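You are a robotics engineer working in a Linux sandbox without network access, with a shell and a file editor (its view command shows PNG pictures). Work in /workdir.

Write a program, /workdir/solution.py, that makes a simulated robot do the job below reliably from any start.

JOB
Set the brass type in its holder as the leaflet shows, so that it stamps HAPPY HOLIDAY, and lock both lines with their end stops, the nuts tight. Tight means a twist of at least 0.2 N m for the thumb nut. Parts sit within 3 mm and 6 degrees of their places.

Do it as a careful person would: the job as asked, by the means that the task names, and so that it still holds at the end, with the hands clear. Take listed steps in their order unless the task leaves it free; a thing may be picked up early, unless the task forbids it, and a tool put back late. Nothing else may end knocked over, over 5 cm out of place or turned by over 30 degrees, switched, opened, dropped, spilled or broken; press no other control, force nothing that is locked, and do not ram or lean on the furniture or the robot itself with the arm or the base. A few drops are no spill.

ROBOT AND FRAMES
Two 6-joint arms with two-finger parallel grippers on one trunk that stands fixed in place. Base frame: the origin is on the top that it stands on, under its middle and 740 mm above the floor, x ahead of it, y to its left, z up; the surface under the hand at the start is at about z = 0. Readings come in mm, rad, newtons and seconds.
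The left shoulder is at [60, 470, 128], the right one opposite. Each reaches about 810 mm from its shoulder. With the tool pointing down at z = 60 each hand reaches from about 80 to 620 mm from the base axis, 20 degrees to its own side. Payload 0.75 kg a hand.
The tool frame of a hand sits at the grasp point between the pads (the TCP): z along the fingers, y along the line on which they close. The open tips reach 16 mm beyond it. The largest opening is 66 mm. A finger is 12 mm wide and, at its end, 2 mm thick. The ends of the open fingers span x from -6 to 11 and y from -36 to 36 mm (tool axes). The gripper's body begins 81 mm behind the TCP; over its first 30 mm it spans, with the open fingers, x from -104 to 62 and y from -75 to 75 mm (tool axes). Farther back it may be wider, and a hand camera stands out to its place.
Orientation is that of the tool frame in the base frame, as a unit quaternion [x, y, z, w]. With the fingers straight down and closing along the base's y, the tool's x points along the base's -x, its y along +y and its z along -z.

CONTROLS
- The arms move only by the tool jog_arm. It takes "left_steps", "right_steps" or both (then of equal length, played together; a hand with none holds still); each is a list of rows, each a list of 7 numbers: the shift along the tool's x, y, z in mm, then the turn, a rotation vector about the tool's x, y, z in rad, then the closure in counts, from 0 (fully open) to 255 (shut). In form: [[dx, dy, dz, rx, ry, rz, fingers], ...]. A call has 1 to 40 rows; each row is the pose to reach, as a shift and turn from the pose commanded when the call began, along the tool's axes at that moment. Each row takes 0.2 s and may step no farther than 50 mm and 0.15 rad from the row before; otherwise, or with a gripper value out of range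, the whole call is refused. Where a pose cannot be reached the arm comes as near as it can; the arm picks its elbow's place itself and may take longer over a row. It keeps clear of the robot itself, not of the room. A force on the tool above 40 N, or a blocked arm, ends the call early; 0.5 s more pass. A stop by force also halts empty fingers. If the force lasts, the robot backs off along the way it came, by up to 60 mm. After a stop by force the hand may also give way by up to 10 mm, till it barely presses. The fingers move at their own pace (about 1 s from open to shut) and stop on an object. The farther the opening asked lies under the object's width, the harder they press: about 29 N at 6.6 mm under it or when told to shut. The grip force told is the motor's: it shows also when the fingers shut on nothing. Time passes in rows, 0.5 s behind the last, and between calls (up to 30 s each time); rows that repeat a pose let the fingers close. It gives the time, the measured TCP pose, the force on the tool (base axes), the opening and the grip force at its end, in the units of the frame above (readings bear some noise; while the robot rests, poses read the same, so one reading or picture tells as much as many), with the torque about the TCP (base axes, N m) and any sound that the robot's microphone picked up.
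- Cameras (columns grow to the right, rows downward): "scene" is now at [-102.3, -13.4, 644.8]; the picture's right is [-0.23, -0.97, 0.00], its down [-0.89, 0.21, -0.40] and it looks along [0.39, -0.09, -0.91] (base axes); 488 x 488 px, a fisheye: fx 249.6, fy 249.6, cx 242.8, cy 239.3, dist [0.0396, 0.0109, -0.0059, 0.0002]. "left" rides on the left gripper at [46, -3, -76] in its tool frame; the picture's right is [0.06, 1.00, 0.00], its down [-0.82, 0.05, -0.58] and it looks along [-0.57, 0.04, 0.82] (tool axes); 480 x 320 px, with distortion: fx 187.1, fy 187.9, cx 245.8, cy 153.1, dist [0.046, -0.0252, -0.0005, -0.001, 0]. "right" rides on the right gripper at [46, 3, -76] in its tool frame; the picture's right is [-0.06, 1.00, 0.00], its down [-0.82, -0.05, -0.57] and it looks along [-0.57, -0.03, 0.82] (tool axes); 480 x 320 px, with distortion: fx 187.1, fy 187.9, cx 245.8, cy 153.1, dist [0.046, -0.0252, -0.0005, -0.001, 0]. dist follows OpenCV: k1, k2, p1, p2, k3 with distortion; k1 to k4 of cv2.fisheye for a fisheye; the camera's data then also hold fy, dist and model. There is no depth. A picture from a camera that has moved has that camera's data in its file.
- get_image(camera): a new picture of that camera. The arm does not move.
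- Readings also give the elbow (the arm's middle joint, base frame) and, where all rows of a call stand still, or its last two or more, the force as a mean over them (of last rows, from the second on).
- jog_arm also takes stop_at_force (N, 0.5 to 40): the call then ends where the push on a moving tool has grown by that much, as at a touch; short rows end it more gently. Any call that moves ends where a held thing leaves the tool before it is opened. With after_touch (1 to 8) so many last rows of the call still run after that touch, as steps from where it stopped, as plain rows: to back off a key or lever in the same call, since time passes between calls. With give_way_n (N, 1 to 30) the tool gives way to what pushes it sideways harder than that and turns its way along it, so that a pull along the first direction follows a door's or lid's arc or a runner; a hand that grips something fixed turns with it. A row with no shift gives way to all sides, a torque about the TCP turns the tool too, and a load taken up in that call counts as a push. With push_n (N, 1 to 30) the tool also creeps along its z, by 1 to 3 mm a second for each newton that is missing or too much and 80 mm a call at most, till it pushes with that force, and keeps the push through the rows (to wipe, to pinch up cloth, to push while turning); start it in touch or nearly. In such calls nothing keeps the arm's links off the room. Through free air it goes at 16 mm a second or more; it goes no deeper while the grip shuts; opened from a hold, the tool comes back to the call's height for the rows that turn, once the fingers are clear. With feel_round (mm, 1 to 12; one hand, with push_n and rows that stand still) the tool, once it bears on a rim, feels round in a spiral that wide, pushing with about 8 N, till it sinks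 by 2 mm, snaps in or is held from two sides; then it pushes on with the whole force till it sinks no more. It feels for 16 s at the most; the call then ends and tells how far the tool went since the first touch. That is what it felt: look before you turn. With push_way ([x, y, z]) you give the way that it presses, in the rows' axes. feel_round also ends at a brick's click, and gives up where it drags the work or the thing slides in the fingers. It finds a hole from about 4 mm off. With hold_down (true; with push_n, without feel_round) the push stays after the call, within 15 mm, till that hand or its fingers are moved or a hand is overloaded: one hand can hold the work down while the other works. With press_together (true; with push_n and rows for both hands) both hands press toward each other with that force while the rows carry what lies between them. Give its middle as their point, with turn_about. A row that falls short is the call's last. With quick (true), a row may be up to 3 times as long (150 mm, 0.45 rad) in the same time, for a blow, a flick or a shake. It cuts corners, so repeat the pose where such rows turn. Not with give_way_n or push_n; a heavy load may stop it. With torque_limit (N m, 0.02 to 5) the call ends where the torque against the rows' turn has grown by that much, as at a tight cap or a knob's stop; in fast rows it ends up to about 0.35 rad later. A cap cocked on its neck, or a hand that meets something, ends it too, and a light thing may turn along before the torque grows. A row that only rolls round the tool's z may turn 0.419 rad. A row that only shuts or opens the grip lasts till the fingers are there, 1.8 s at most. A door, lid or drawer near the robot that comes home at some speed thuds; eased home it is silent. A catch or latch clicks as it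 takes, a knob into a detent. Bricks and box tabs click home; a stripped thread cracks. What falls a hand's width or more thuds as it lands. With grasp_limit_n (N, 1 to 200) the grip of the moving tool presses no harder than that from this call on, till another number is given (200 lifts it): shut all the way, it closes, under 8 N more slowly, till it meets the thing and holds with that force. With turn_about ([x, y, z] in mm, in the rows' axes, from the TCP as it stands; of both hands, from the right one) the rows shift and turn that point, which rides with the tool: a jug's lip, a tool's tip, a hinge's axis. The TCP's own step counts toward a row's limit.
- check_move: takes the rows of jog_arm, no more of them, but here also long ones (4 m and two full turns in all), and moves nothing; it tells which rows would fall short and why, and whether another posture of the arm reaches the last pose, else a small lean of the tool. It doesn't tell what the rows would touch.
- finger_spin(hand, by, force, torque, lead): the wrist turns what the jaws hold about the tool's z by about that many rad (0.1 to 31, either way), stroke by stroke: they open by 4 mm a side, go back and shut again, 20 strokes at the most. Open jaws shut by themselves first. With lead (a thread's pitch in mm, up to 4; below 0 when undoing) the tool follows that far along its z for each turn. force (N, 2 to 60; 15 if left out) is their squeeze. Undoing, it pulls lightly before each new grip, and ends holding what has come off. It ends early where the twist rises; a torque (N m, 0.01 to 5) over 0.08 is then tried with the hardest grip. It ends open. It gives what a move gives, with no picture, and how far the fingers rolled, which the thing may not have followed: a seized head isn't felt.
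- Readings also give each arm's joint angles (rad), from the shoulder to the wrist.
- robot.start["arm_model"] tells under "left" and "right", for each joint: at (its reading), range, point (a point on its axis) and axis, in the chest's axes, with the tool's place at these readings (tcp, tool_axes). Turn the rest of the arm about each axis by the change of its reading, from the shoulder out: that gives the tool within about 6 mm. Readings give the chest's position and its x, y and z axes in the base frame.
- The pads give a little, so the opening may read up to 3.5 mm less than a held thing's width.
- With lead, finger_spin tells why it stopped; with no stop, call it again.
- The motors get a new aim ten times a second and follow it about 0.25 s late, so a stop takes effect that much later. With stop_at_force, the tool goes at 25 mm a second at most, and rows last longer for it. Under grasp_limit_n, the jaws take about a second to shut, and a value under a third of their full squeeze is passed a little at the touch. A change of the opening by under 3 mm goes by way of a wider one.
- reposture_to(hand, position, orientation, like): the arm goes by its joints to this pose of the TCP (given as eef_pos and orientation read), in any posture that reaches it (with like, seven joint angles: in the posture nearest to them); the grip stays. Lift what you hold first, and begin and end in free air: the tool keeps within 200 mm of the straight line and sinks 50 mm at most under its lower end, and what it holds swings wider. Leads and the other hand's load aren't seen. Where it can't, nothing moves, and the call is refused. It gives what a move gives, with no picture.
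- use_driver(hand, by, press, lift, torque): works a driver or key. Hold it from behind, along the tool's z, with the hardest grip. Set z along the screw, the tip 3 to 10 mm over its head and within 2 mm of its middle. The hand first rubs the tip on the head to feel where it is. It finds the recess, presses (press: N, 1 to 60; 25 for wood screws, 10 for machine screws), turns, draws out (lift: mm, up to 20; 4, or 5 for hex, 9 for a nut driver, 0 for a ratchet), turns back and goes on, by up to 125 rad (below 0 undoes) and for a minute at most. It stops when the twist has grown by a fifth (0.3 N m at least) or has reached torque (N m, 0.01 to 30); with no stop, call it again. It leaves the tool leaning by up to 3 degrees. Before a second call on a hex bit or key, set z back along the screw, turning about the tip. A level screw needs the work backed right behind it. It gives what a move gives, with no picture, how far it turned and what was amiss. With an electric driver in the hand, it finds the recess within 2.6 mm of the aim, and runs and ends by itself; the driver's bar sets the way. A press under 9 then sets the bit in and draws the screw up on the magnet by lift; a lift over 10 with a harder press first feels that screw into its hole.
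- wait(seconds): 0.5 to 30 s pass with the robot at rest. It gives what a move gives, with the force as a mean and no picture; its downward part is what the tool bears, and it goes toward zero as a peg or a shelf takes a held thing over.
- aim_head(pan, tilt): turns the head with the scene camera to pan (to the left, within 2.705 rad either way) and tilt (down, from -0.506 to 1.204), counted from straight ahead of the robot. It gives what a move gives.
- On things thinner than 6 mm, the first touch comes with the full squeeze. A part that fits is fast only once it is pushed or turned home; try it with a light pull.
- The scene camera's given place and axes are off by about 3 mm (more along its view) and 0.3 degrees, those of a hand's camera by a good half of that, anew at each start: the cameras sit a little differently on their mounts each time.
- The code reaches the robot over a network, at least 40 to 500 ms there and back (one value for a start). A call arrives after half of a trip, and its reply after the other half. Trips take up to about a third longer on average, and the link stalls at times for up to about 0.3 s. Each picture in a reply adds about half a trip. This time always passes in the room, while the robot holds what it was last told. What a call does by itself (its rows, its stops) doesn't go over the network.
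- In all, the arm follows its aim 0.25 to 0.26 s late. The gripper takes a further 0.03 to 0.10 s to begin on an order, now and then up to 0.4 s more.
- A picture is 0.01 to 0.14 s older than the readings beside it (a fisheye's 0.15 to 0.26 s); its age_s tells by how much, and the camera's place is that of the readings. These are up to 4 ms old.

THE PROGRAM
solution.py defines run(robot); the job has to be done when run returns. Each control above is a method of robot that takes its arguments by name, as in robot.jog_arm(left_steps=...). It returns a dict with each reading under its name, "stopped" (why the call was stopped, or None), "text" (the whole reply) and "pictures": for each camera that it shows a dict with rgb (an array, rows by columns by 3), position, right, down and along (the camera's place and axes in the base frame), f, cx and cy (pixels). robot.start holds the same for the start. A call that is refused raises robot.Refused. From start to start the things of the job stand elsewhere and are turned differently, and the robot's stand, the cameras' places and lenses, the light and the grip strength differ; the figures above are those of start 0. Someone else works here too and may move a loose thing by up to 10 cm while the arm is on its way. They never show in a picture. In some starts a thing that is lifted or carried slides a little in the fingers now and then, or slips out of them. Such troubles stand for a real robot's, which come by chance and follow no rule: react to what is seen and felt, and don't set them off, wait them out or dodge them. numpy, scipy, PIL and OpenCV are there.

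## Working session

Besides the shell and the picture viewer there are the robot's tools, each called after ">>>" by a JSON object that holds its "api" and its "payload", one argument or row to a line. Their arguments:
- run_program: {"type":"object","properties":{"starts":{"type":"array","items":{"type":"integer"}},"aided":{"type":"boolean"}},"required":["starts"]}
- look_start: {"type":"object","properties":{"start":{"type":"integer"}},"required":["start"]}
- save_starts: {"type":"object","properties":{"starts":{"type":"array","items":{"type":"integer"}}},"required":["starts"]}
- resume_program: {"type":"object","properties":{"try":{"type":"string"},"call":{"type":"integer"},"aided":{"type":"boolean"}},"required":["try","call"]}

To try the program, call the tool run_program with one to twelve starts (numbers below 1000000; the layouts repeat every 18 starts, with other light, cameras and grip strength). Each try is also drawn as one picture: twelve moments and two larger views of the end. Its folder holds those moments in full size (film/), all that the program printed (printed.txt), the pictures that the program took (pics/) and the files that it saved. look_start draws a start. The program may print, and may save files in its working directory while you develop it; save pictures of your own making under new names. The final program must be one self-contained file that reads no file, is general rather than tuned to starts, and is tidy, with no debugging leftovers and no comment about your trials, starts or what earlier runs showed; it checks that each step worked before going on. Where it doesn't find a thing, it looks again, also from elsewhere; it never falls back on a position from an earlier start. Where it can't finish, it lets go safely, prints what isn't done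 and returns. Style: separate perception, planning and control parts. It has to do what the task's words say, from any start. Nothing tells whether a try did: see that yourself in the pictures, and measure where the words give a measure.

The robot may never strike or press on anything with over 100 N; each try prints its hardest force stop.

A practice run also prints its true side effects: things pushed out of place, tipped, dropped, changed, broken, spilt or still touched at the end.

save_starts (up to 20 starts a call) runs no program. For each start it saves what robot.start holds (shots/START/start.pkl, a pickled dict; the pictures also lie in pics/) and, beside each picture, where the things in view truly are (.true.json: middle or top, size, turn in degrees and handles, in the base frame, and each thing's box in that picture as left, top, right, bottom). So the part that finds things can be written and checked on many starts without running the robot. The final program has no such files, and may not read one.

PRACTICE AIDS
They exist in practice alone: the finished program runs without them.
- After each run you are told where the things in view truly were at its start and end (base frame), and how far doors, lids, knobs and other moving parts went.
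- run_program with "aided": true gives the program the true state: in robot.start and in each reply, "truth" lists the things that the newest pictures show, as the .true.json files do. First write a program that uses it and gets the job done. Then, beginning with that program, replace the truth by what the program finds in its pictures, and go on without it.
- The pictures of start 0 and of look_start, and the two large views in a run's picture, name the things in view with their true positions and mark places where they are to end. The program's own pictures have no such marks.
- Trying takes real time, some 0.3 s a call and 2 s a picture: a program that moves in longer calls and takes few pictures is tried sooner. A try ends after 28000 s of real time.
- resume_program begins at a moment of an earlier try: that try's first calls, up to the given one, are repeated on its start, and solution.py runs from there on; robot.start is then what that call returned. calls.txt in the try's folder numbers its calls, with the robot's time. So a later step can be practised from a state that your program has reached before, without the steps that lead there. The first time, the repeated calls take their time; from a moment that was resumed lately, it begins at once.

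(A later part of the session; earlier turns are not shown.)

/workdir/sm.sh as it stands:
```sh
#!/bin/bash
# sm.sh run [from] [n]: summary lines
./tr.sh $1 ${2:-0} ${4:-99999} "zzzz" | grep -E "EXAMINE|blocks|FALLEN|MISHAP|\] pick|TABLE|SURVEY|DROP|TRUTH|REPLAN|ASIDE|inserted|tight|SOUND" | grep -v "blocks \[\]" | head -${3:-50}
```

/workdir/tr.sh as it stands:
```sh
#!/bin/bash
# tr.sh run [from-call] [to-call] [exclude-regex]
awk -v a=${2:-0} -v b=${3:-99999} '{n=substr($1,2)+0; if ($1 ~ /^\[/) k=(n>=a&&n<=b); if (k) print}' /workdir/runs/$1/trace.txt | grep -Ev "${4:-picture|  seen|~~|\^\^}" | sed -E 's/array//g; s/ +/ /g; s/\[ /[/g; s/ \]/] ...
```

>>> {"api": "run_program", "payload": {
  "starts": [66,67,68,69,70,71,72,73,74,75,76,77],
  "aided": true
}}

```text
start 66: the program ran to its end; ended at 4959 s after 1751 calls; force stops 0; side effects: none; picture: runs/024_start66/film.png
truly, at the start (base frame, mm): brass star type middle [443.0, -245.0, 12.0], turned -123.0 degrees; brass type letter h middle [333.0, 350.0, 17.0], turned -85.0 degrees; brass type letter a middle [340.0, -91.0, 17.0], turned -94.0 degrees; brass type letter p middle [177.0, 311.0, 12.0], turned -2.0 degrees; brass type letter p middle [526.0, 306.0, 12.0], turned -169.0 degrees; brass type letter y middle [334.0, -186.0, 17.0], turned -94.0 degrees; brass star type middle [407.0, 471.0, 12.0], turned 22.0 degrees; brass type letter h middle [269.0, 441.0, 17.0], turned -85.0 degrees; brass type letter o middle [518.0, -101.0, 12.0], turned -9.0 degrees; brass type letter l middle [108.0, 186.0, 12.0], turned 180.0 degrees; brass type letter i middle [379.0, -341.0, 12.0], turned -78.0 degrees; brass type letter d middle [204.0, 140.0, 12.0], turned -124.0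 degrees; brass type letter a middle [488.0, -159.0, 12.0], turned -112.0 degrees; brass type letter y middle [390.0, -190.0, 17.0], turned -94.0 degrees; end stop middle [224.0, 63.0, 5.0], turned -160.0 degrees; end stop middle [127.0, -83.0, 5.0], turned 139.0 degrees
truly, at the end (base frame, mm): brass star type middle [395.0, 125.0, 24.0], turned -90.0 degrees; brass type letter h middle [395.0, 45.0, 24.0], turned -90.0 degrees; brass type letter a middle [345.0, 107.0, 24.0], turned -90.0 degrees; brass type letter p middle [395.0, 78.0, 24.0], turned -90.0 degrees; brass type letter p middle [395.0, 93.0, 24.0], turned -90.0 degrees; brass type letter y middle [395.0, 109.0, 24.0], turned -90.0 degrees; brass star type middle [395.0, 29.0, 24.0], turned -90.0 degrees; brass type letter h middle [345.0, 30.0, 24.0], turned 90.0 degrees; brass type letter o middle [345.0, 48.0, 24.0], turned 90.0 degrees; brass type letter l middle [345.0, 64.0, 24.0], turned -90.0 degrees; brass type letter i middle [345.0, 76.0, 24.0], turned -90.0 degrees; brass type letter d middle [345.0, 89.0, 24.0], turned -90.0 degrees; brass type letter a middle [395.0, 62.0, 24.0], turned -90.0 degrees; end stop middle [363.0, 140.0, 29.0], turned 95.0 degrees; end stop middle [127.0, -83.0, 5.0], turned 139.0 degrees; thumb nut middle [287.0, 4.0, 6.0], turned -25.0 degrees
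Setback: test slip
Setback: the right arm stopped: stopped in row 9 (right hand): the held thing left the tool; the commanded pose is now the measured one
Setback: test slip
Setback: P does not go into its place
Setback: test slip
Setback: test slip
Setback: no way to bring H to its place
Setback: no way to bring H to its place
Setback: the left arm stopped: stopped in row 8 (left hand): the held thing left the tool; the commanded pose is now the measured one
Setback: test slip
Setback: test slip
Setback: the left arm stopped: stopped in row 8 (left hand): the held thing left the tool; the commanded pose is now the measured one
Setback: test slip
Setback: test slip
Setback: no way to bring stop to its place
Setback: no way to bring stop to its place
Setback: no way to bring stop to its place
Setback: no way to bring stop to its place
Setback: no way to bring stop to its place
Setback: no way to bring stop to its place
SystemExit: dev time cap
calls 1751 sim 4959 real 5402

start 67: the program ran to its end; ended at 5254 s after 1502 calls; force stops 0; side effects: none; picture: runs/024_start67/film.png
truly, at the start (base frame, mm): brass star type middle [406.0, -331.0, 12.0], turned 84.0 degrees; brass type letter h middle [345.0, 287.0, 17.0], turned -90.0 degrees; brass type letter a middle [309.0, -112.0, 17.0], turned -93.0 degrees; brass type letter p middle [490.0, 381.0, 12.0], turned -7.0 degrees; brass type letter p middle [453.0, 379.0, 12.0], turned 107.0 degrees; brass type letter y middle [304.0, -208.0, 17.0], turned -93.0 degrees; brass star type middle [224.0, 462.0, 12.0], turned 40.0 degrees; brass type letter h middle [211.0, 365.0, 12.0], turned -175.0 degrees; brass type letter o middle [361.0, -174.0, 17.0], turned 176.0 degrees;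 brass type letter l middle [501.0, 299.0, 12.0], turned -47.0 degrees; brass type letter i middle [167.0, -268.0, 12.0], turned -75.0 degrees; brass type letter d middle [400.0, 124.0, 12.0], turned 63.0 degrees; brass type letter a middle [365.0, -115.0, 17.0], turned -93.0 degrees; brass type letter y middle [360.0, -211.0, 17.0], turned -93.0 degrees; end stop middle [194.0, 175.0, 5.0], turned 150.0 degrees; end stop middle [224.0, -13.0, 5.0], turned 69.0 degrees
truly, at the end (base frame, mm): brass star type middle [345.0, -21.0, 24.0], turned 90.0 degrees; brass type letter h middle [345.0, -5.0, 24.0], turned -90.0 degrees; brass type letter a middle [477.0, 125.0, 12.0], turned 59.0 degrees; brass type letter p middle [345.0, 28.0, 24.0], turned -90.0 degrees; brass type letter p middle [345.0, 43.0, 24.0], turned -90.0 degrees; brass type letter y middle [345.0, 59.0, 24.0], turned -90.0 degrees; brass star type middle [345.0, 75.0, 24.0], turned -90.0 degrees; brass type letter h middle [323.0, 192.0, 9.0], turned 35.0 degrees; brass type letter o middle [361.0, -174.0, 17.0], turned 176.0 degrees; brass type letter l middle [504.0, 296.0, 12.0], turned -36.0 degrees; brass type letter i middle [167.0, -268.0, 12.0], turned -75.0 degrees; brass type letter d middle [400.0, 124.0, 12.0], turned 63.0 degrees; brass type letter a middle [345.0, 12.0, 24.0], turned -90.0 degrees; brass type letter y middle [459.0, -234.0, 12.0], turned 89.0 degrees; end stop middle [194.0, 175.0, 5.0], turned 150.0 degrees; end stop middle [224.0, -13.0, 5.0], turned 69.0 degrees
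Setback: test slip
Setback: test slip
Setback: test slip
Setback: test slip
Setback: test slip
Setback: test slip
Setback: test slip
Setback: H is not between the fingers as it should be
Setback: no way to bring H to its place
Setback: no way to bring H to its place
Setback: no way to bring H to its place
Setback: no way to bring H to its place
Setback: no way to bring H to its place
Setback: no way to bring H to its place
Setback: no way to bring H to its place
Setback: no way to bring H to its place
Setback: no way to bring H to its place
Setback: no way to bring H to its place
Setback: no way to bring H to its place
Setback: no way to bring H to its place
Setback: no way to bring H to its place
Not done: H, O, L, I, D, A, Y, stop, stop, nut, nut
calls 1502 sim 5254 real 5304

start 68: the program ran to its end; ended at 3563 s after 1437 calls; force stops 0; side effects: none; picture: runs/024_start68/film.png
truly, at the start (base frame, mm): brass star type middle [417.0, -129.0, 17.0], turned -35.0 degrees; brass type letter h middle [371.0, 315.0, 17.0], turned -86.0 degrees; brass type letter a middle [342.0, -93.0, 17.0], turned -90.0 degrees; brass type letter p middle [331.0, 525.0, 12.0], turned -64.0 degrees; brass type letter p middle [431.0, 358.0, 12.0], turned 101.0 degrees; brass type letter y middle [274.0, 5.0, 12.0], turned 144.0 degrees; brass star type middle [184.0, 386.0, 12.0], turned 130.0 degrees; brass type letter h middle [332.0, 416.0, 17.0], turned 28.0 degrees; brass type letter o middle [441.0, -329.0, 12.0], turned -66.0 degrees; brass type letter l middle [532.0, 199.0, 12.0], turned -104.0 degrees; brass type letter i middle [142.0, -116.0, 12.0], turned -70.0 degrees; brass type letter d middle [127.0, 212.0, 12.0], turned 4.0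 degrees; brass type letter a middle [466.0, -28.0, 12.0], turned -92.0 degrees; brass type letter y middle [398.0, -189.0, 17.0], turned -90.0 degrees; end stop middle [241.0, 158.0, 5.0], turned 124.0 degrees; end stop middle [158.0, 51.0, 5.0], turned -163.0 degrees
truly, at the end (base frame, mm): brass star type middle [395.0, 29.0, 24.0], turned -90.0 degrees; brass type letter h middle [345.0, 30.0, 24.0], turned -90.0 degrees; brass type letter a middle [395.0, 62.0, 24.0], turned -90.0 degrees; brass type letter p middle [395.0, 79.0, 24.0], turned -90.0 degrees; brass type letter p middle [395.0, 94.0, 24.0], turned -90.0 degrees; brass type letter y middle [395.0, 109.0, 24.0], turned -90.0 degrees; brass star type middle [395.0, 125.0, 24.0], turned -90.0 degrees; brass type letter h middle [395.0, 45.0, 24.0], turned -90.0 degrees; brass type letter o middle [345.0, 48.0, 24.0], turned -90.0 degrees; brass type letter l middle [345.0, 64.0, 24.0], turned -90.0 degrees; brass type letter i middle [345.0, 76.0, 24.0], turned -90.0 degrees; brass type letter d middle [345.0, 90.0, 24.0], turned -90.0 degrees; brass type letter a middle [345.0, 107.0, 24.0], turned -90.0 degrees; brass type letter y middle [345.0, 124.0, 24.0], turned -90.0 degrees; end stop middle [345.0, 168.0, 17.0], turned 90.0 degrees; end stop middle [395.0, 169.0, 17.0], turned -90.0 degrees
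Setback: test slip
Setback: test slip
Setback: test slip
Setback: the left arm stopped: stopped in row 8 (left hand): the held thing left the tool; the commanded pose is now the measured one
Setback: test slip
Setback: test slip
Setback: test slip
Setback: test slip
Setback: stop is not between the fingers as it should be
Setback: test slip
Setback: the left arm stopped: stopped in row 21 (left hand): the held thing left the tool; the commanded pose is now the measured one
Setback: stop is not between the fingers as it should be
Setback: test slip
Setback: test slip
Both lines are set and locked.
calls 1437 sim 3563 real 4158

start 69: the program ran to its end; ended at 4570 s after 1357 calls; force stops 0; side effects: none; picture: runs/024_start69/film.png
truly, at the start (base frame, mm): brass star type middle [398.0, -319.0, 12.0], turned -156.0 degrees; brass type letter h middle [298.0, 241.0, 17.0], turned -90.0 degrees; brass type letter a middle [242.0, -193.0, 17.0], turned -90.0 degrees; brass type letter p middle [149.0, 335.0, 12.0], turned 141.0 degrees; brass type letter p middle [316.0, 295.0, 17.0], turned 62.0 degrees; brass type letter y middle [104.0, -143.0, 12.0], turned -163.0 degrees; brass star type middle [134.0, 266.0, 12.0], turned -85.0 degrees; brass type letter h middle [242.0, 337.0, 17.0], turned -90.0 degrees; brass type letter o middle [382.0, -272.0, 12.0], turned -44.0 degrees; brass type letter l middle [463.0, 183.0, 12.0], turned 54.0 degrees; brass type letter i middle [72.0, -208.0, 12.0], turned 97.0 degrees; brass type letter d middle [369.0, 47.0, 12.0], turned 124.0 degrees; brass type letter a middle [298.0, -193.0, 17.0], turned -90.0 degrees; brass type letter y middle [298.0, -289.0, 17.0], turned -90.0 degrees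; end stop middle [72.0, 73.0, 5.0], turned 122.0 degrees; end stop middle [117.0, -79.0, 5.0], turned 167.0 degrees
truly, at the end (base frame, mm): brass star type middle [378.0, -19.0, 12.0], turned 90.0 degrees; brass type letter h middle [295.0, -55.0, 24.0], turned -90.0 degrees; brass type letter a middle [295.0, -38.0, 24.0], turned -90.0 degrees; brass type letter p middle [295.0, -6.0, 24.0], turned -90.0 degrees; brass type letter p middle [295.0, -21.0, 24.0], turned -90.0 degrees; brass type letter y middle [295.0, 9.0, 24.0], turned -90.0 degrees; brass type letter h middle [377.0, -37.0, 35.0], turned -96.0 degrees; brass type letter o middle [382.0, -272.0, 12.0], turned -44.0 degrees; brass type letter l middle [463.0, 183.0, 12.0], turned 54.0 degrees; brass type letter i middle [72.0, -208.0, 12.0], turned 97.0 degrees; brass type letter d middle [369.0, 47.0, 12.0], turned 124.0 degrees; brass type letter a middle [298.0, -193.0, 17.0], turned -90.0 degrees; brass type letter y middle [378.0, -34.0, 12.0], turned -90.0 degrees; end stop middle [72.0, 73.0, 5.0], turned 122.0 degrees; end stop middle [117.0, -79.0, 5.0], turned 167.0 degrees; thumb nut middle [186.0, -53.0, 6.0], turned -97.0 degrees
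Setback: * is not between the fingers as it should be
Setback: test slip
Setback: test slip
Setback: test slip
Setback: no way to bring * to its place
Setback: test slip
Setback: test slip
Setback: no way to bring * to its place
Setback: no way to bring * to its place
Setback: no way to bring * to its place
Setback: no way to bring * to its place
Setback: no way to bring * to its place
Setback: no way to bring * to its place
Setback: no way to bring * to its place
Not done: *, H, O, L, I, D, A, Y, stop, stop, nut, nut
calls 1357 sim 4569 real 4896

start 70: the program ran to its end; ended at 4527 s after 1648 calls; force stops 0; side effects: ft a2 is still touched; picture: runs/024_start70/film.png
truly, at the start (base frame, mm): brass star type middle [551.0, -160.0, 12.0], turned -68.0 degrees; brass type letter h middle [404.0, 387.0, 17.0], turned 133.0 degrees; brass type letter a middle [320.0, -64.0, 17.0], turned 16.0 degrees; brass type letter p middle [175.0, 398.0, 12.0], turned -180.0 degrees; brass type letter p middle [469.0, 248.0, 12.0], turned 163.0 degrees; brass type letter y middle [131.0, -82.0, 12.0], turned 7.0 degrees; brass star type middle [335.0, 442.0, 17.0], turned -34.0 degrees; brass type letter h middle [351.0, 487.0, 17.0], turned -175.0 degrees; brass type letter o middle [564.0, -46.0, 12.0], turned 1.0 degrees; brass type letter l middle [290.0, 127.0, 12.0], turned 156.0 degrees; brass type letter i middle [242.0, -224.0, 12.0], turned 111.0 degrees; brass type letter d middle [452.0, 179.0, 12.0], turned 97.0 degrees; brass type letter a middle [393.0, -61.0, 17.0], turned -91.0 degrees; brass type letter y middle [391.0, -157.0, 17.0], turned -91.0 degrees; end stop middle [242.0, 201.0, 5.0], turned 146.0 degrees; end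 stop middle [208.0, 70.0, 5.0], turned 168.0 degrees
truly, at the end (base frame, mm): brass star type middle [395.0, 29.0, 24.0], turned -90.0 degrees; brass type letter h middle [395.0, 45.0, 24.0], turned 90.0 degrees; brass type letter a middle [395.0, 62.0, 24.0], turned -90.0 degrees; brass type letter p middle [395.0, 94.0, 24.0], turned -90.0 degrees; brass type letter p middle [395.0, 79.0, 24.0], turned -90.0 degrees; brass type letter y middle [183.0, -152.0, 12.0], turned 149.0 degrees; brass star type middle [368.0, 356.0, 17.0], turned -47.0 degrees; brass type letter h middle [351.0, 487.0, 17.0], turned -175.0 degrees; brass type letter o middle [564.0, -46.0, 12.0], turned 1.0 degrees; brass type letter l middle [290.0, 127.0, 12.0], turned 156.0 degrees; brass type letter i middle [242.0, -224.0, 12.0], turned 111.0 degrees; brass type letter d middle [452.0, 179.0, 12.0], turned 97.0 degrees; brass type letter a middle [159.0, 648.0, 236.0], turned 64.0 degrees; brass type letter y middle [395.0, 109.0, 24.0], turned -90.0 degrees; end stop middle [242.0, 201.0, 5.0], turned 146.0 degrees; end stop middle [208.0, 70.0, 5.0], turned 168.0 degrees
Setback: test slip
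Setback: something is in the left hand's way
Setback: test slip
Setback: the left arm stopped: stopped in row 15 (left hand): the held thing left the tool; the commanded pose is now the measured one
Setback: test slip
Setback: the right arm stopped: stopped in row 9 (right hand): the held thing left the tool; the commanded pose is now the measured one
Setback: the left arm stopped: stopped in row 13 (left hand): the held thing left the tool; the commanded pose is now the measured one
Setback: no spot to put block on
Setback: no spot to put block on
Setback: no spot to put block on
Setback: no spot to put block on
Setback: no spot to put block on
Setback: no spot to put block on
Setback: no spot to put block on
Setback: no spot to put block on
Setback: no spot to put block on
Setback: no spot to put block on
Setback: no spot to put block on
Setback: no spot to put block on
Setback: no spot to put block on
Not done: *, H, O, L, I, D, A, Y, stop, stop, nut, nut
calls 1648 sim 4527 real 4911

start 71: the program ran to its end; ended at 5474 s after 1504 calls; force stops 0; side effects: none; picture: runs/024_start71/film.png
truly, at the start (base frame, mm): brass star type middle [487.0, -137.0, 12.0], turned -171.0 degrees; brass type letter h middle [456.0, 234.0, 17.0], turned -91.0 degrees; brass type letter a middle [342.0, -193.0, 17.0], turned -90.0 degrees; brass type letter p middle [229.0, 401.0, 12.0], turned 178.0 degrees; brass type letter p middle [489.0, 77.0, 12.0], turned 107.0 degrees; brass type letter y middle [342.0, -289.0, 17.0], turned -90.0 degrees; brass star type middle [176.0, 210.0, 12.0], turned 4.0 degrees; brass type letter h middle [400.0, 420.0, 12.0], turned -85.0 degrees; brass type letter o middle [508.0, -259.0, 12.0], turned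 147.0 degrees; brass type letter l middle [329.0, 181.0, 12.0], turned -154.0 degrees; brass type letter i middle [462.0, -431.0, 12.0], turned 133.0 degrees; brass type letter d middle [147.0, 103.0, 12.0], turned -51.0 degrees; brass type letter a middle [398.0, -193.0, 17.0], turned -90.0 degrees; brass type letter y middle [398.0, -289.0, 17.0], turned -90.0 degrees; end stop middle [240.0, 112.0, 5.0], turned -45.0 degrees; end stop middle [215.0, -179.0, 5.0], turned 67.0 degrees
truly, at the end (base frame, mm): brass type letter a middle [395.0, -38.0, 24.0], turned -90.0 degrees; brass star type middle [395.0, 25.0, 24.0], turned -90.0 degrees; brass type letter o middle [345.0, -52.0, 24.0], turned -90.0 degrees; brass type letter l middle [342.0, 140.0, 7.0], turned -62.0 degrees; brass type letter i middle [462.0, -431.0, 12.0], turned 133.0 degrees; brass type letter d middle [147.0, 103.0, 12.0], turned -51.0 degrees; brass type letter a middle [398.0, -193.0, 17.0], turned -90.0 degrees; brass type letter y middle [398.0, -289.0, 17.0], turned -90.0 degrees; end stop middle [240.0, 112.0, 5.0], turned -45.0 degrees; end stop middle [215.0, -179.0, 5.0], turned 67.0 degrees; thumb nut middle [223.0, -31.0, 6.0], turned 29.0 degrees; thumb nut middle [160.0, -159.0, 6.0], turned 105.0 degrees
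Setback: test slip
Setback: test slip
Setback: test slip
Setback: test slip
Setback: test slip
Setback: test slip
Setback: H does not sit in its place
Setback: test slip
Setback: test slip
Setback: no way to bring L to its place
Setback: no way to bring L to its place
Setback: no way to bring L to its place
Setback: no way to bring L to its place
Setback: no way to bring L to its place
Setback: no way to bring L to its place
Setback: no way to bring L to its place
Setback: no way to bring L to its place
Setback: no way to bring L to its place
Setback: no way to bring L to its place
Setback: no way to bring L to its place
Setback: no way to bring L to its place
Setback: no way to bring L to its place
Setback: no way to bring L to its place
SystemExit: dev time cap
calls 1504 sim 5473 real 5404

start 72: the program ran to its end; ended at 4909 s after 1871 calls; force stops 0; side effects: none; picture: runs/024_start72/film.png
truly, at the start (base frame, mm): brass star type middle [408.0, -264.0, 12.0], turned -47.0 degrees; brass type letter h middle [292.0, 278.0, 17.0], turned -44.0 degrees; brass type letter a middle [207.0, -121.0, 17.0], turned -91.0 degrees; brass type letter p middle [259.0, 368.0, 17.0], turned -12.0 degrees; brass type letter p middle [370.0, 155.0, 12.0], turned -92.0 degrees; brass type letter y middle [206.0, -217.0, 17.0], turned -91.0 degrees; brass star type middle [207.0, 469.0, 12.0], turned 166.0 degrees; brass type letter h middle [132.0, 325.0, 12.0], turned 146.0 degrees; brass type letter o middle [368.0, -116.0, 12.0], turned 147.0 degrees; brass type letter l middle [371.0, 74.0, 12.0], turned -29.0 degrees; brass type letter i middle [20.0, -237.0, 12.0], turned 15.0 degrees; brass type letter d middle [143.0, 19.0,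 12.0], turned -94.0 degrees; brass type letter a middle [263.0, -122.0, 17.0], turned -91.0 degrees; brass type letter y middle [262.0, -218.0, 17.0], turned -91.0 degrees; end stop middle [-48.0, 94.0, 5.0], turned 48.0 degrees; end stop middle [-53.0, -105.0, 5.0], turned 21.0 degrees
truly, at the end (base frame, mm): brass star type middle [245.0, -21.0, 24.0], turned 90.0 degrees; brass type letter h middle [245.0, -5.0, 24.0], turned -90.0 degrees; brass type letter a middle [245.0, 12.0, 24.0], turned -90.0 degrees; brass type letter p middle [245.0, 29.0, 24.0], turned -90.0 degrees; brass type letter p middle [245.0, 44.0, 24.0], turned -90.0 degrees; brass type letter y middle [245.0, 59.0, 24.0], turned -90.0 degrees; brass star type middle [285.0, 427.0, 11.0], turned -109.0 degrees; brass type letter h middle [132.0, 325.0, 12.0], turned 146.0 degrees; brass type letter o middle [368.0, -116.0, 12.0], turned 147.0 degrees; brass type letter l middle [371.0, 74.0, 12.0], turned -29.0 degrees; brass type letter i middle [20.0, -237.0, 12.0], turned 15.0 degrees; brass type letter d middle [143.0, 19.0, 12.0], turned -94.0 degrees; brass type letter a middle [263.0, -122.0, 17.0], turned -91.0 degrees; brass type letter y middle [262.0, -218.0, 17.0], turned -91.0 degrees; end stop middle [-48.0, 94.0, 5.0], turned 48.0 degrees; end stop middle [-53.0, -105.0, 5.0], turned 21.0 degrees
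Setback: test slip
Setback: test slip
Setback: test slip
Setback: test slip
Setback: test slip
Setback: no way to bring * to its place
Setback: no way to bring * to its place
Setback: no way to bring * to its place
Setback: no way to bring * to its place
Setback: no way to bring * to its place
Setback: no way to bring * to its place
Setback: no way to bring * to its place
Setback: no way to bring * to its place
Setback: no way to bring * to its place
Setback: no way to bring * to its place
Setback: no way to bring * to its place
Setback: no way to bring * to its place
Setback: no way to bring * to its place
Setback: no way to bring * to its place
Setback: no way to bring * to its place
Not done: *, H, O, L, I, D, A, Y, stop, stop, nut, nut
calls 1871 sim 4909 real 5116

start 73: the program ran to its end; ended at 852 s after 284 calls; force stops 0; side effects: none; picture: runs/024_start73/film.png
truly, at the start (base frame, mm): brass star type middle [453.0, 134.0, 12.0], turned -134.0 degrees; brass type letter h middle [401.0, 322.0, 17.0], turned 77.0 degrees; brass type letter a middle [354.0, -91.0, 17.0], turned -89.0 degrees; brass type letter p middle [176.0, 355.0, 12.0], turned 103.0 degrees; brass type letter p middle [124.0, 138.0, 12.0], turned -97.0 degrees; brass type letter y middle [355.0, -187.0, 17.0], turned -89.0 degrees; brass star type middle [247.0, 444.0, 12.0], turned -2.0 degrees; brass type letter h middle [329.0, 433.0, 17.0], turned -89.0 degrees; brass type letter o middle [583.0, -217.0, 12.0], turned 146.0 degrees; brass type letter l middle [292.0, 168.0, 12.0], turned 43.0 degrees; brass type letter i middle [168.0, -67.0, 12.0], turned -23.0 degrees; brass type letter d middle [452.0, 349.0, 12.0], turned 159.0 degrees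; brass type letter a middle [410.0, -90.0, 17.0], turned -89.0 degrees; brass type letter y middle [411.0, -186.0, 17.0], turned -89.0 degrees; end stop middle [155.0, 201.0, 5.0], turned -114.0 degrees; end stop middle [250.0, -6.0, 5.0], turned -126.0 degrees
truly, at the end (base frame, mm): brass star type middle [454.0, 134.0, 12.0], turned -135.0 degrees; brass type letter h middle [401.0, 322.0, 17.0], turned 77.0 degrees; brass type letter a middle [354.0, -91.0, 17.0], turned -89.0 degrees; brass type letter p middle [176.0, 355.0, 12.0], turned 103.0 degrees; brass type letter p middle [124.0, 138.0, 12.0], turned -97.0 degrees; brass type letter y middle [355.0, -187.0, 17.0], turned -89.0 degrees; brass star type middle [425.0, 137.0, 27.0], turned -98.0 degrees; brass type letter h middle [329.0, 433.0, 17.0], turned -89.0 degrees; brass type letter o middle [583.0, -217.0, 12.0], turned 146.0 degrees; brass type letter l middle [292.0, 168.0, 12.0], turned 43.0 degrees; brass type letter i middle [168.0, -67.0, 12.0], turned -23.0 degrees; brass type letter d middle [452.0, 349.0, 12.0], turned 159.0 degrees; brass type letter a middle [410.0, -90.0, 17.0], turned -89.0 degrees; brass type letter y middle [411.0, -186.0, 17.0], turned -89.0 degrees; end stop middle [155.0, 201.0, 5.0], turned -114.0 degrees; end stop middle [250.0, -6.0, 5.0], turned -126.0 degrees
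Setback: test slip
Setback: no way to bring * to its place
Setback: no way to bring * to its place
Setback: no way to bring * to its place
Setback: no way to bring * to its place
Setback: no way to bring * to its place
Setback: no way to bring * to its place
Setback: no way to bring * to its place
Setback: no way to bring * to its place
Setback: no way to bring * to its place
Setback: no way to bring * to its place
Setback: no way to bring * to its place
Setback: no way to bring * to its place
Setback: no way to bring * to its place
Setback: no way to bring * to its place
Not done: *, H, A, P, P, Y, *, H, O, L, I, D, A, Y, stop, stop, nut, nut
calls 284 sim 852 real 917

start 74: the program ran to its end; ended at 3987 s after 937 calls; force stops 0; side effects: none; picture: runs/024_start74/film.png
truly, at the start (base frame, mm): brass star type middle [446.0, -57.0, 12.0], turned 169.0 degrees; brass type letter h middle [392.0, 231.0, 17.0], turned -79.0 degrees; brass type letter a middle [328.0, -184.0, 17.0], turned -90.0 degrees; brass type letter p middle [221.0, 199.0, 12.0], turned 69.0 degrees; brass type letter p middle [492.0, 70.0, 12.0], turned -154.0 degrees; brass type letter y middle [328.0, -280.0, 17.0], turned -90.0 degrees; brass star type middle [482.0, 272.0, 12.0], turned -129.0 degrees; brass type letter h middle [323.0, 307.0, 17.0], turned 42.0 degrees; brass type letter o middle [495.0, -156.0, 12.0], turned -44.0 degrees; brass type letter l middle [440.0, 286.0, 12.0], turned -133.0 degrees; brass type letter i middle [182.0, -220.0, 12.0], turned -160.0 degrees; brass type letter d middle [290.0, 54.0, 12.0], turned -44.0 degrees; brass type letter a middle [384.0, -184.0, 17.0], turned -90.0 degrees; brass type letter y middle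 [395.0, -271.0, 17.0], turned 125.0 degrees; end stop middle [145.0, 127.0, 5.0], turned -119.0 degrees; end stop middle [271.0, -68.0, 5.0], turned -97.0 degrees
truly, at the end (base frame, mm): brass type letter h middle [392.0, 231.0, 17.0], turned -79.0 degrees; brass type letter a middle [395.0, -38.0, 24.0], turned -90.0 degrees; brass type letter p middle [395.0, -21.0, 24.0], turned -90.0 degrees; brass type letter p middle [451.0, 41.0, 8.0], turned 39.0 degrees; brass type letter y middle [328.0, -280.0, 17.0], turned -90.0 degrees; brass star type middle [482.0, 272.0, 12.0], turned -129.0 degrees; brass type letter h middle [395.0, -55.0, 24.0], turned -90.0 degrees; brass type letter o middle [495.0, -156.0, 12.0], turned -44.0 degrees; brass type letter l middle [440.0, 286.0, 12.0], turned -133.0 degrees; brass type letter i middle [182.0, -220.0, 12.0], turned -160.0 degrees; brass type letter d middle [290.0, 54.0, 12.0], turned -44.0 degrees; brass type letter a middle [384.0, -184.0, 17.0], turned -90.0 degrees; brass type letter y middle [395.0, -271.0, 17.0], turned 125.0 degrees; end stop middle [145.0, 127.0, 5.0], turned -119.0 degrees; end stop middle [271.0, -68.0, 5.0], turned -97.0 degrees; thumb nut middle [209.0, 95.0, 6.0], turned -65.0 degrees
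Setback: test slip
Setback: test slip
Setback: no way to bring P to its place
Setback: no way to bring P to its place
Setback: no way to bring P to its place
Setback: no way to bring P to its place
Setback: no way to bring P to its place
Setback: no way to bring P to its place
Setback: no way to bring P to its place
Setback: no way to bring P to its place
Setback: no way to bring P to its place
Setback: no way to bring P to its place
Setback: no way to bring P to its place
Setback: no way to bring P to its place
Setback: no way to bring P to its place
Setback: no way to bring P to its place
Setback: no way to bring P to its place
Not done: P, Y, *, H, O, L, I, D, A, Y, stop, stop, nut, nut
calls 937 sim 3987 real 4086

start 75: the program ran to its end; ended at 3338 s after 1198 calls; force stops 0; side effects: none; picture: runs/024_start75/film.png
truly, at the start (base frame, mm): brass star type middle [459.0, 19.0, 12.0], turned -2.0 degrees; brass type letter h middle [399.0, 212.0, 12.0], turned 74.0 degrees; brass type letter a middle [94.0, -18.0, 12.0], turned -5.0 degrees; brass type letter p middle [198.0, 261.0, 12.0], turned -17.0 degrees; brass type letter p middle [449.0, 371.0, 12.0], turned 69.0 degrees; brass type letter y middle [203.0, -38.0, 12.0], turned 25.0 degrees; brass star type middle [393.0, 542.0, 12.0], turned -87.0 degrees; brass type letter h middle [277.0, 412.0, 17.0], turned -91.0 degrees; brass type letter o middle [319.0, -302.0, 12.0], turned -149.0 degrees; brass type letter l middle [411.0, 86.0, 12.0], turned -72.0 degrees; brass type letter i middle [198.0, -174.0, 12.0], turned 56.0 degrees; brass type letter d middle [471.0, 247.0, 12.0], turned 93.0 degrees; brass type letter a middle [348.0, -93.0, 17.0], turned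 -90.0 degrees; brass type letter y middle [348.0, -189.0, 17.0], turned -90.0 degrees; end stop middle [182.0, 66.0, 5.0], turned -161.0 degrees; end stop middle [215.0, 10.0, 5.0], turned -171.0 degrees
truly, at the end (base frame, mm): brass star type middle [459.0, 19.0, 12.0], turned -2.0 degrees; brass type letter h middle [399.0, 212.0, 12.0], turned 74.0 degrees; brass type letter a middle [94.0, -18.0, 12.0], turned -5.0 degrees; brass type letter p middle [198.0, 261.0, 12.0], turned -17.0 degrees; brass type letter p middle [449.0, 371.0, 12.0], turned 69.0 degrees; brass type letter y middle [203.0, -38.0, 12.0], turned 25.0 degrees; brass star type middle [393.0, 542.0, 12.0], turned -87.0 degrees; brass type letter h middle [277.0, 412.0, 17.0], turned -91.0 degrees; brass type letter o middle [319.0, -302.0, 12.0], turned -149.0 degrees; brass type letter l middle [411.0, 86.0, 12.0], turned -72.0 degrees; brass type letter i middle [198.0, -174.0, 12.0], turned 56.0 degrees; brass type letter d middle [471.0, 247.0, 12.0], turned 93.0 degrees; brass type letter a middle [348.0, -93.0, 17.0], turned -90.0 degrees; brass type letter y middle [348.0, -189.0, 17.0], turned -90.0 degrees; end stop middle [295.0, 169.0, 17.0], turned -90.0 degrees; end stop middle [344.0, 170.0, 17.0], turned 92.0 degrees
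Setback: test slip
Setback: test slip
Setback: test slip
Setback: test slip
Setback: test slip
Setback: test slip
Setback: test slip
Setback: test slip
Setback: test slip
Setback: the nut was upside down
Setback: nut is not between the fingers as it should be
Setback: test slip
Setback: no way to bring nut to its place
Setback: no way to bring nut to its place
Setback: no way to bring nut to its place
Setback: no way to bring nut to its place
Setback: no way to bring nut to its place
Setback: no way to bring nut to its place
Setback: no way to bring nut to its place
Setback: no way to bring nut to its place
Setback: no way to bring nut to its place
Setback: no way to bring nut to its place
Setback: no way to bring nut to its place
Setback: no way to bring nut to its place
Setback: no way to bring nut to its place
Not done: nut
calls 1198 sim 3338 real 3701

start 76: the program ran to its end; ended at 5025 s after 1593 calls; force stops 0; side effects: none; picture: runs/024_start76/film.png
truly, at the start (base frame, mm): brass star type middle [434.0, 103.0, 12.0], turned 145.0 degrees; brass type letter h middle [372.0, 403.0, 17.0], turned -99.0 degrees; brass type letter a middle [359.0, -34.0, 17.0], turned -113.0 degrees; brass type letter p middle [94.0, 293.0, 12.0], turned 157.0 degrees; brass type letter p middle [470.0, 148.0, 12.0], turned 168.0 degrees; brass type letter y middle [322.0, -122.0, 17.0], turned -113.0 degrees; brass star type middle [333.0, 597.0, 12.0], turned 6.0 degrees; brass type letter h middle [331.0, 507.0, 17.0], turned -99.0 degrees; brass type letter o middle [436.0, -173.0, 9.0], turned 155.0 degrees; brass type letter l middle [439.0, 253.0, 12.0], turned 18.0 degrees; brass type letter i middle [235.0, 102.0, 12.0], turned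 -144.0 degrees; brass type letter d middle [154.0, 326.0, 12.0], turned 95.0 degrees; brass type letter a middle [411.0, -55.0, 17.0], turned -113.0 degrees; brass type letter y middle [373.0, -144.0, 17.0], turned -113.0 degrees; end stop middle [234.0, 278.0, 5.0], turned -87.0 degrees; end stop middle [172.0, 158.0, 5.0], turned -63.0 degrees
truly, at the end (base frame, mm): brass star type middle [434.0, 103.0, 12.0], turned 145.0 degrees; brass type letter h middle [372.0, 403.0, 17.0], turned -99.0 degrees; brass type letter a middle [359.0, -34.0, 17.0], turned -113.0 degrees; brass type letter p middle [94.0, 293.0, 12.0], turned 157.0 degrees; brass type letter p middle [470.0, 148.0, 12.0], turned 168.0 degrees; brass type letter y middle [322.0, -122.0, 17.0], turned -113.0 degrees; brass star type middle [333.0, 597.0, 12.0], turned 6.0 degrees; brass type letter h middle [331.0, 507.0, 17.0], turned -99.0 degrees; brass type letter o middle [436.0, -173.0, 9.0], turned 155.0 degrees; brass type letter l middle [439.0, 253.0, 12.0], turned 18.0 degrees; brass type letter i middle [235.0, 102.0, 12.0], turned -144.0 degrees; brass type letter d middle [154.0, 326.0, 12.0], turned 95.0 degrees; brass type letter a middle [411.0, -55.0, 17.0], turned -113.0 degrees; brass type letter y middle [373.0, -144.0, 17.0], turned -113.0 degrees; end stop middle [345.0, 219.0, 17.0], turned -90.0 degrees; end stop middle [173.0, 4.0, 11.0], turned -90.0 degrees
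Setback: test slip
Setback: test slip
Setback: test slip
Setback: test slip
Setback: test slip
Setback: test slip
Not done: stop, nut, nut
calls 1593 sim 5025 real 5031

start 77: the program ran to its end; ended at 1229 s after 399 calls; force stops 0; side effects: none; picture: runs/024_start77/film.png
truly, at the start (base frame, mm): brass star type middle [378.0, -48.0, 12.0], turned 47.0 degrees; brass type letter h middle [378.0, 397.0, 17.0], turned 146.0 degrees; brass type letter a middle [272.0, -20.0, 17.0], turned -91.0 degrees; brass type letter p middle [349.0, 591.0, 12.0], turned -15.0 degrees; brass type letter p middle [119.0, 175.0, 12.0], turned 171.0 degrees; brass type letter y middle [270.0, -116.0, 17.0], turned -91.0 degrees; brass star type middle [117.0, 280.0, 12.0], turned -46.0 degrees; brass type letter h middle [310.0, 499.0, 17.0], turned -91.0 degrees; brass type letter o middle [415.0, 5.0, 12.0], turned -49.0 degrees; brass type letter l middle [296.0, 357.0, 17.0], turned 90.0 degrees; brass type letter i middle [223.0, -226.0, 12.0], turned 76.0 degrees; brass type letter d middle [234.0, 257.0, 12.0], turned -129.0 degrees; brass type letter a middle [328.0, -21.0, 17.0], turned -91.0 degrees; brass type letter y middle [326.0, -117.0, 17.0], turned -91.0 degrees; end stop middle [207.0, 132.0, 5.0], turned 16.0 degrees; end stop middle [180.0, -1.0, 5.0], turned 98.0 degrees
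truly, at the end (base frame, mm): brass star type middle [378.0, -48.0, 12.0], turned 47.0 degrees; brass type letter h middle [378.0, 397.0, 17.0], turned 146.0 degrees; brass type letter a middle [272.0, -20.0, 17.0], turned -91.0 degrees; brass type letter p middle [349.0, 591.0, 12.0], turned -15.0 degrees; brass type letter p middle [119.0, 175.0, 12.0], turned 171.0 degrees; brass type letter y middle [270.0, -116.0, 17.0], turned -91.0 degrees; brass star type middle [117.0, 280.0, 12.0], turned -46.0 degrees; brass type letter h middle [310.0, 499.0, 17.0], turned -91.0 degrees; brass type letter o middle [415.0, 5.0, 12.0], turned -49.0 degrees; brass type letter l middle [296.0, 357.0, 17.0], turned 90.0 degrees; brass type letter i middle [223.0, -226.0, 12.0], turned 76.0 degrees; brass type letter d middle [234.0, 257.0, 12.0], turned -129.0 degrees; brass type letter a middle [328.0, -21.0, 17.0], turned -91.0 degrees; brass type letter y middle [326.0, -117.0, 17.0], turned -91.0 degrees; end stop middle [336.0, 198.0, 22.0], turned 106.0 degrees; end stop middle [113.0, -18.0, 5.0], turned 95.0 degrees
Setback: stop is not between the fingers as it should be
Setback: test slip
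Setback: test slip
Setback: test slip
Setback: stop is not between the fingers as it should be
Setback: stop is not between the fingers as it should be
Setback: stop is not between the fingers as it should be
Setback: stop is not between the fingers as it should be
Setback: stop is not between the fingers as it should be
Setback: stop is not between the fingers as it should be
Setback: stop is not between the fingers as it should be
Setback: stop is not between the fingers as it should be
Setback: stop is not between the fingers as it should be
Setback: stop is not between the fingers as it should be
Setback: no way to bring stop to its place
Not done: stop, stop, nut, nut
calls 399 sim 1228 real 1313
```

```bash
cd /workdir
for s in 67 71 72 73 74; do echo "=== $s"; n=$(grep -n "DROP" runs/024_start$s/trace.txt | tail -1 | sed -E 's/.*\[([0-9]+) [0-9]+s\].*/\1/'); W=230 ./sm.sh 024_start$s $n 16; done
```

```text
=== 67
[645 1942s] DROP * row 7 [283.4 446.6 87.3] yaw -131
[646 1944s] MISHAP test slip
[654 1956s] TABLE parts DNOnnEIssHAL unexplained [('block', ([342., -222.])), ('block', ([228., 506.]))]
[654 1956s] TRUTH [('type', [224.0, 504.0, 11.0], 90, 9.0), ('h', [325.0, 197.0, 17.0], 32, 140.0), ('y', [341.0, -222.0, 13.0], 90, 128.0)]
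[687 2090s] TABLE parts DNOnnEIssHAL unexplained [('block', ([342., -222.])), ('block', ([228., 506.]))]
[687 2090s] TRUTH [('type', [224.0, 504.0, 11.0], 90, 9.0), ('h', [325.0, 197.0, 17.0], 32, 140.0), ('y', [341.0, -222.0, 13.0], 90, 128.0)]
[704 2151s] blocks [('block', '[348.6 -218.9 20.] yaw 72', ([24., 15.]))]
[714 2193s] FALLEN 5 [343.7 -216.8 21.4] yaw -103 [19.4 21.1 16.4] [0.58 1.49 1.47 1.37]
[714 2193s] EXAMINE [343.66 -216.76 28. 0.]
[714 2193s] pick right block lying [343.7 -216.8 21.4] yaw -103 way 0 36 0 gap 7 cost 3.0 relay [460. -234.4 13.4] yaw 90
[739 2266s] TABLE parts DNOnnEIssHALY unexplained [('block', ([228., 506.]))]
[739 2266s] TRUTH [('type', [224.0, 504.0, 11.0], 90, 9.0), ('h', [325.0, 197.0, 17.0], 32, 140.0)]
[750 2300s] blocks [('block', '[217.5 505.6 15.] yaw -80', ([24., 16.]))]
[765 2334s] FALLEN 4 [217.7 505. 22.3] yaw 100 [19.7 13.4 22.3] [0.47 nan 1.03 1.03]
[765 2334s] EXAMINE [217.72 505.02 23. 0.]
[767 2334s] pick left block lying [217.7 505. 22.3] yaw 100 way -90 24 0 gap 7 cost 2.0 relay [440. 80. 22.3] yaw -90
=== 71
[778 2288s] DROP L row 8 [352.3 105. 84.3] yaw 49
[779 2289s] MISHAP test slip
[787 2312s] TABLE parts EANYnDInss unexplained [('block', ([344., 142.]))]
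[787 2312s] TRUTH [('l', [342.0, 140.0, 7.0], 90, -62.0)]
[807 2400s] TABLE parts EANYnDInss unexplained [('block', ([344., 142.]))]
[807 2400s] TRUTH [('l', [342.0, 140.0, 7.0], 90, -62.0)]
[815 2438s] blocks [('block', '[342.5 138.5 15.] yaw -68', ([24., 23.]))]
[831 2511s] FALLEN 5 [342.6 139. 12.5] yaw 23 [20.9 20.5 12.5] [0.35 0.99 1.05 0.91]
[831 2511s] EXAMINE [342.55 139.04 23. 0.]
[831 2511s] MISHAP no way to bring L to its place
[837 2531s] TABLE parts EANYnDInss unexplained [('block', ([344., 142.]))]
[837 2531s] TRUTH [('l', [342.0, 140.0, 7.0], 90, -62.0)]
[853 2608s] blocks [('block', '[350.9 123.5 25.] yaw 0', ([14., 8.]))]
[857 2620s] TABLE parts EANYnDInss unexplained [('block', ([344., 142.]))]
[857 2620s] TRUTH [('l', [342.0, 140.0, 7.0], 90, -62.0)]
[865 2659s] blocks [('block', '[342.5 138.7 15.] yaw -67', ([24., 23.]))]
=== 72
[663 1510s] DROP * row 11 [276.3 400.5 86.6] yaw -169
[664 1512s] MISHAP test slip
[672 1524s] TABLE parts EHDNYAOLnInss unexplained [('block', ([290., 432.]))]
[672 1524s] TRUTH [('type', [285.0, 427.0, 11.0], 90, -109.0)]
[702 1605s] TABLE parts EHDNYAOLnInss unexplained [('block', ([290., 432.]))]
[702 1605s] TRUTH [('type', [285.0, 427.0, 11.0], 90, -109.0)]
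[713 1640s] blocks [('block', '[283.6 430. 15.] yaw 69', ([27., 24.]))]
[728 1685s] FALLEN 5 [283.2 428.2 17.8] yaw -18 [21.1 20.1 15.3] [0.61 0.95 1.17 1.11]
[728 1685s] EXAMINE [283.16 428.2 23. 0.]
[728 1685s] MISHAP no way to bring * to its place
[734 1699s] TABLE parts EHDNYAOLnInss unexplained [('block', ([190., -644.])), ('block', ([290., 432.])), ('stop', ([167., -453.]))]
[734 1699s] TRUTH [('type', [285.0, 427.0, 11.0], 90, -109.0)]
[770 1796s] TABLE parts EHDNYAOLnInss unexplained [('block', ([266., -644.])), ('block', ([192., -642.])), ('block', ([290., 432.]))]
[770 1796s] TRUTH [('type', [285.0, 427.0, 11.0], 90, -109.0)]
[800 1878s] EXAMINE [266. -644. 23. 0.]
[805 1899s] EXAMINE [192. -642. 23. 0.]
=== 73
[104 340s] DROP * row 19 [389.5 29.6 84.3] yaw 89
[105 342s] MISHAP test slip
[113 358s] TABLE parts PLnsnNYYAA*HEDHPOIs unexplained [('block', ([342., -600.]))]
[113 358s] TRUTH [('type', [425.0, 137.0, 27.0], 25, -98.0)]
[123 393s] blocks [('block', '[424. 123.8 25.] yaw 0', ([24., 10.]))]
[126 408s] blocks [('block', '[419.7 131.5 25.] yaw -11', ([17., 15.]))]
[131 427s] pick left * standing [428.1 128.6 23.] yaw 85 way 90 0 0 gap 7 cost 3.0 relay [480. 80. 23.] yaw -150
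[133 433s] REPLAN
[133 433s] MISHAP no way to bring * to its place
[138 456s] TABLE parts PLnsnNYYAA*HEDHPOIs* unexplained [('block', ([342., -598.]))]
[138 456s] TRUTH [('type', [425.0, 137.0, 27.0], 25, -98.0)]
[144 470s] MISHAP no way to bring * to its place
[149 486s] TABLE parts PLnsnNYYAA*HEDHPOIs* unexplained [('block', ([338., -600.]))]
[149 486s] TRUTH [('type', [425.0, 137.0, 27.0], 25, -98.0)]
[155 501s] MISHAP no way to bring * to its place
[161 517s] TABLE parts PLnsnNYYAA*HEDHPOIs* unexplained [('block', ([342., -598.]))]
=== 74
[250 673s] DROP P row 7 [380.8 16. 82.9] yaw 118
[251 674s] MISHAP test slip
[258 690s] TABLE parts LE*NAYIYDnnOssH unexplained [('block', ([458., 40.]))]
[258 690s] TRUTH [('p', [451.0, 41.0, 8.0], 90, 39.0)]
[276 774s] TABLE parts LE*NAYIYDnnOssH unexplained [('block', ([460., 40.]))]
[276 774s] TRUTH [('p', [451.0, 41.0, 8.0], 90, 39.0)]
[285 827s] blocks [('block', '[460.1 40.9 15.] yaw 45', ([24., 23.]))]
[297 885s] FALLEN 4 [460.8 40.9 14.3] yaw -135 [21.3 21.8 14.3] [0.55 nan 0.98 0.98]
[297 885s] EXAMINE [460.79 40.91 23. 0.]
[297 885s] MISHAP no way to bring P to its place
[302 902s] TABLE parts LE*NAYIYDnnOssH unexplained [('block', ([458., 40.]))]
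[302 902s] TRUTH [('p', [451.0, 41.0, 8.0], 90, 39.0)]
[320 986s] TABLE parts LE*NAYIYDnnOssH unexplained [('block', ([458., 40.]))]
[320 986s] TRUTH [('p', [451.0, 41.0, 8.0], 90, 39.0)]
[329 1039s] blocks [('block', '[460.4 40.6 15.] yaw 45', ([24., 23.]))]
[341 1098s] FALLEN 4 [460.8 40.8 14.2] yaw -135 [21.5 21.8 14.2] [0.56 nan 0.98 0.99]
```

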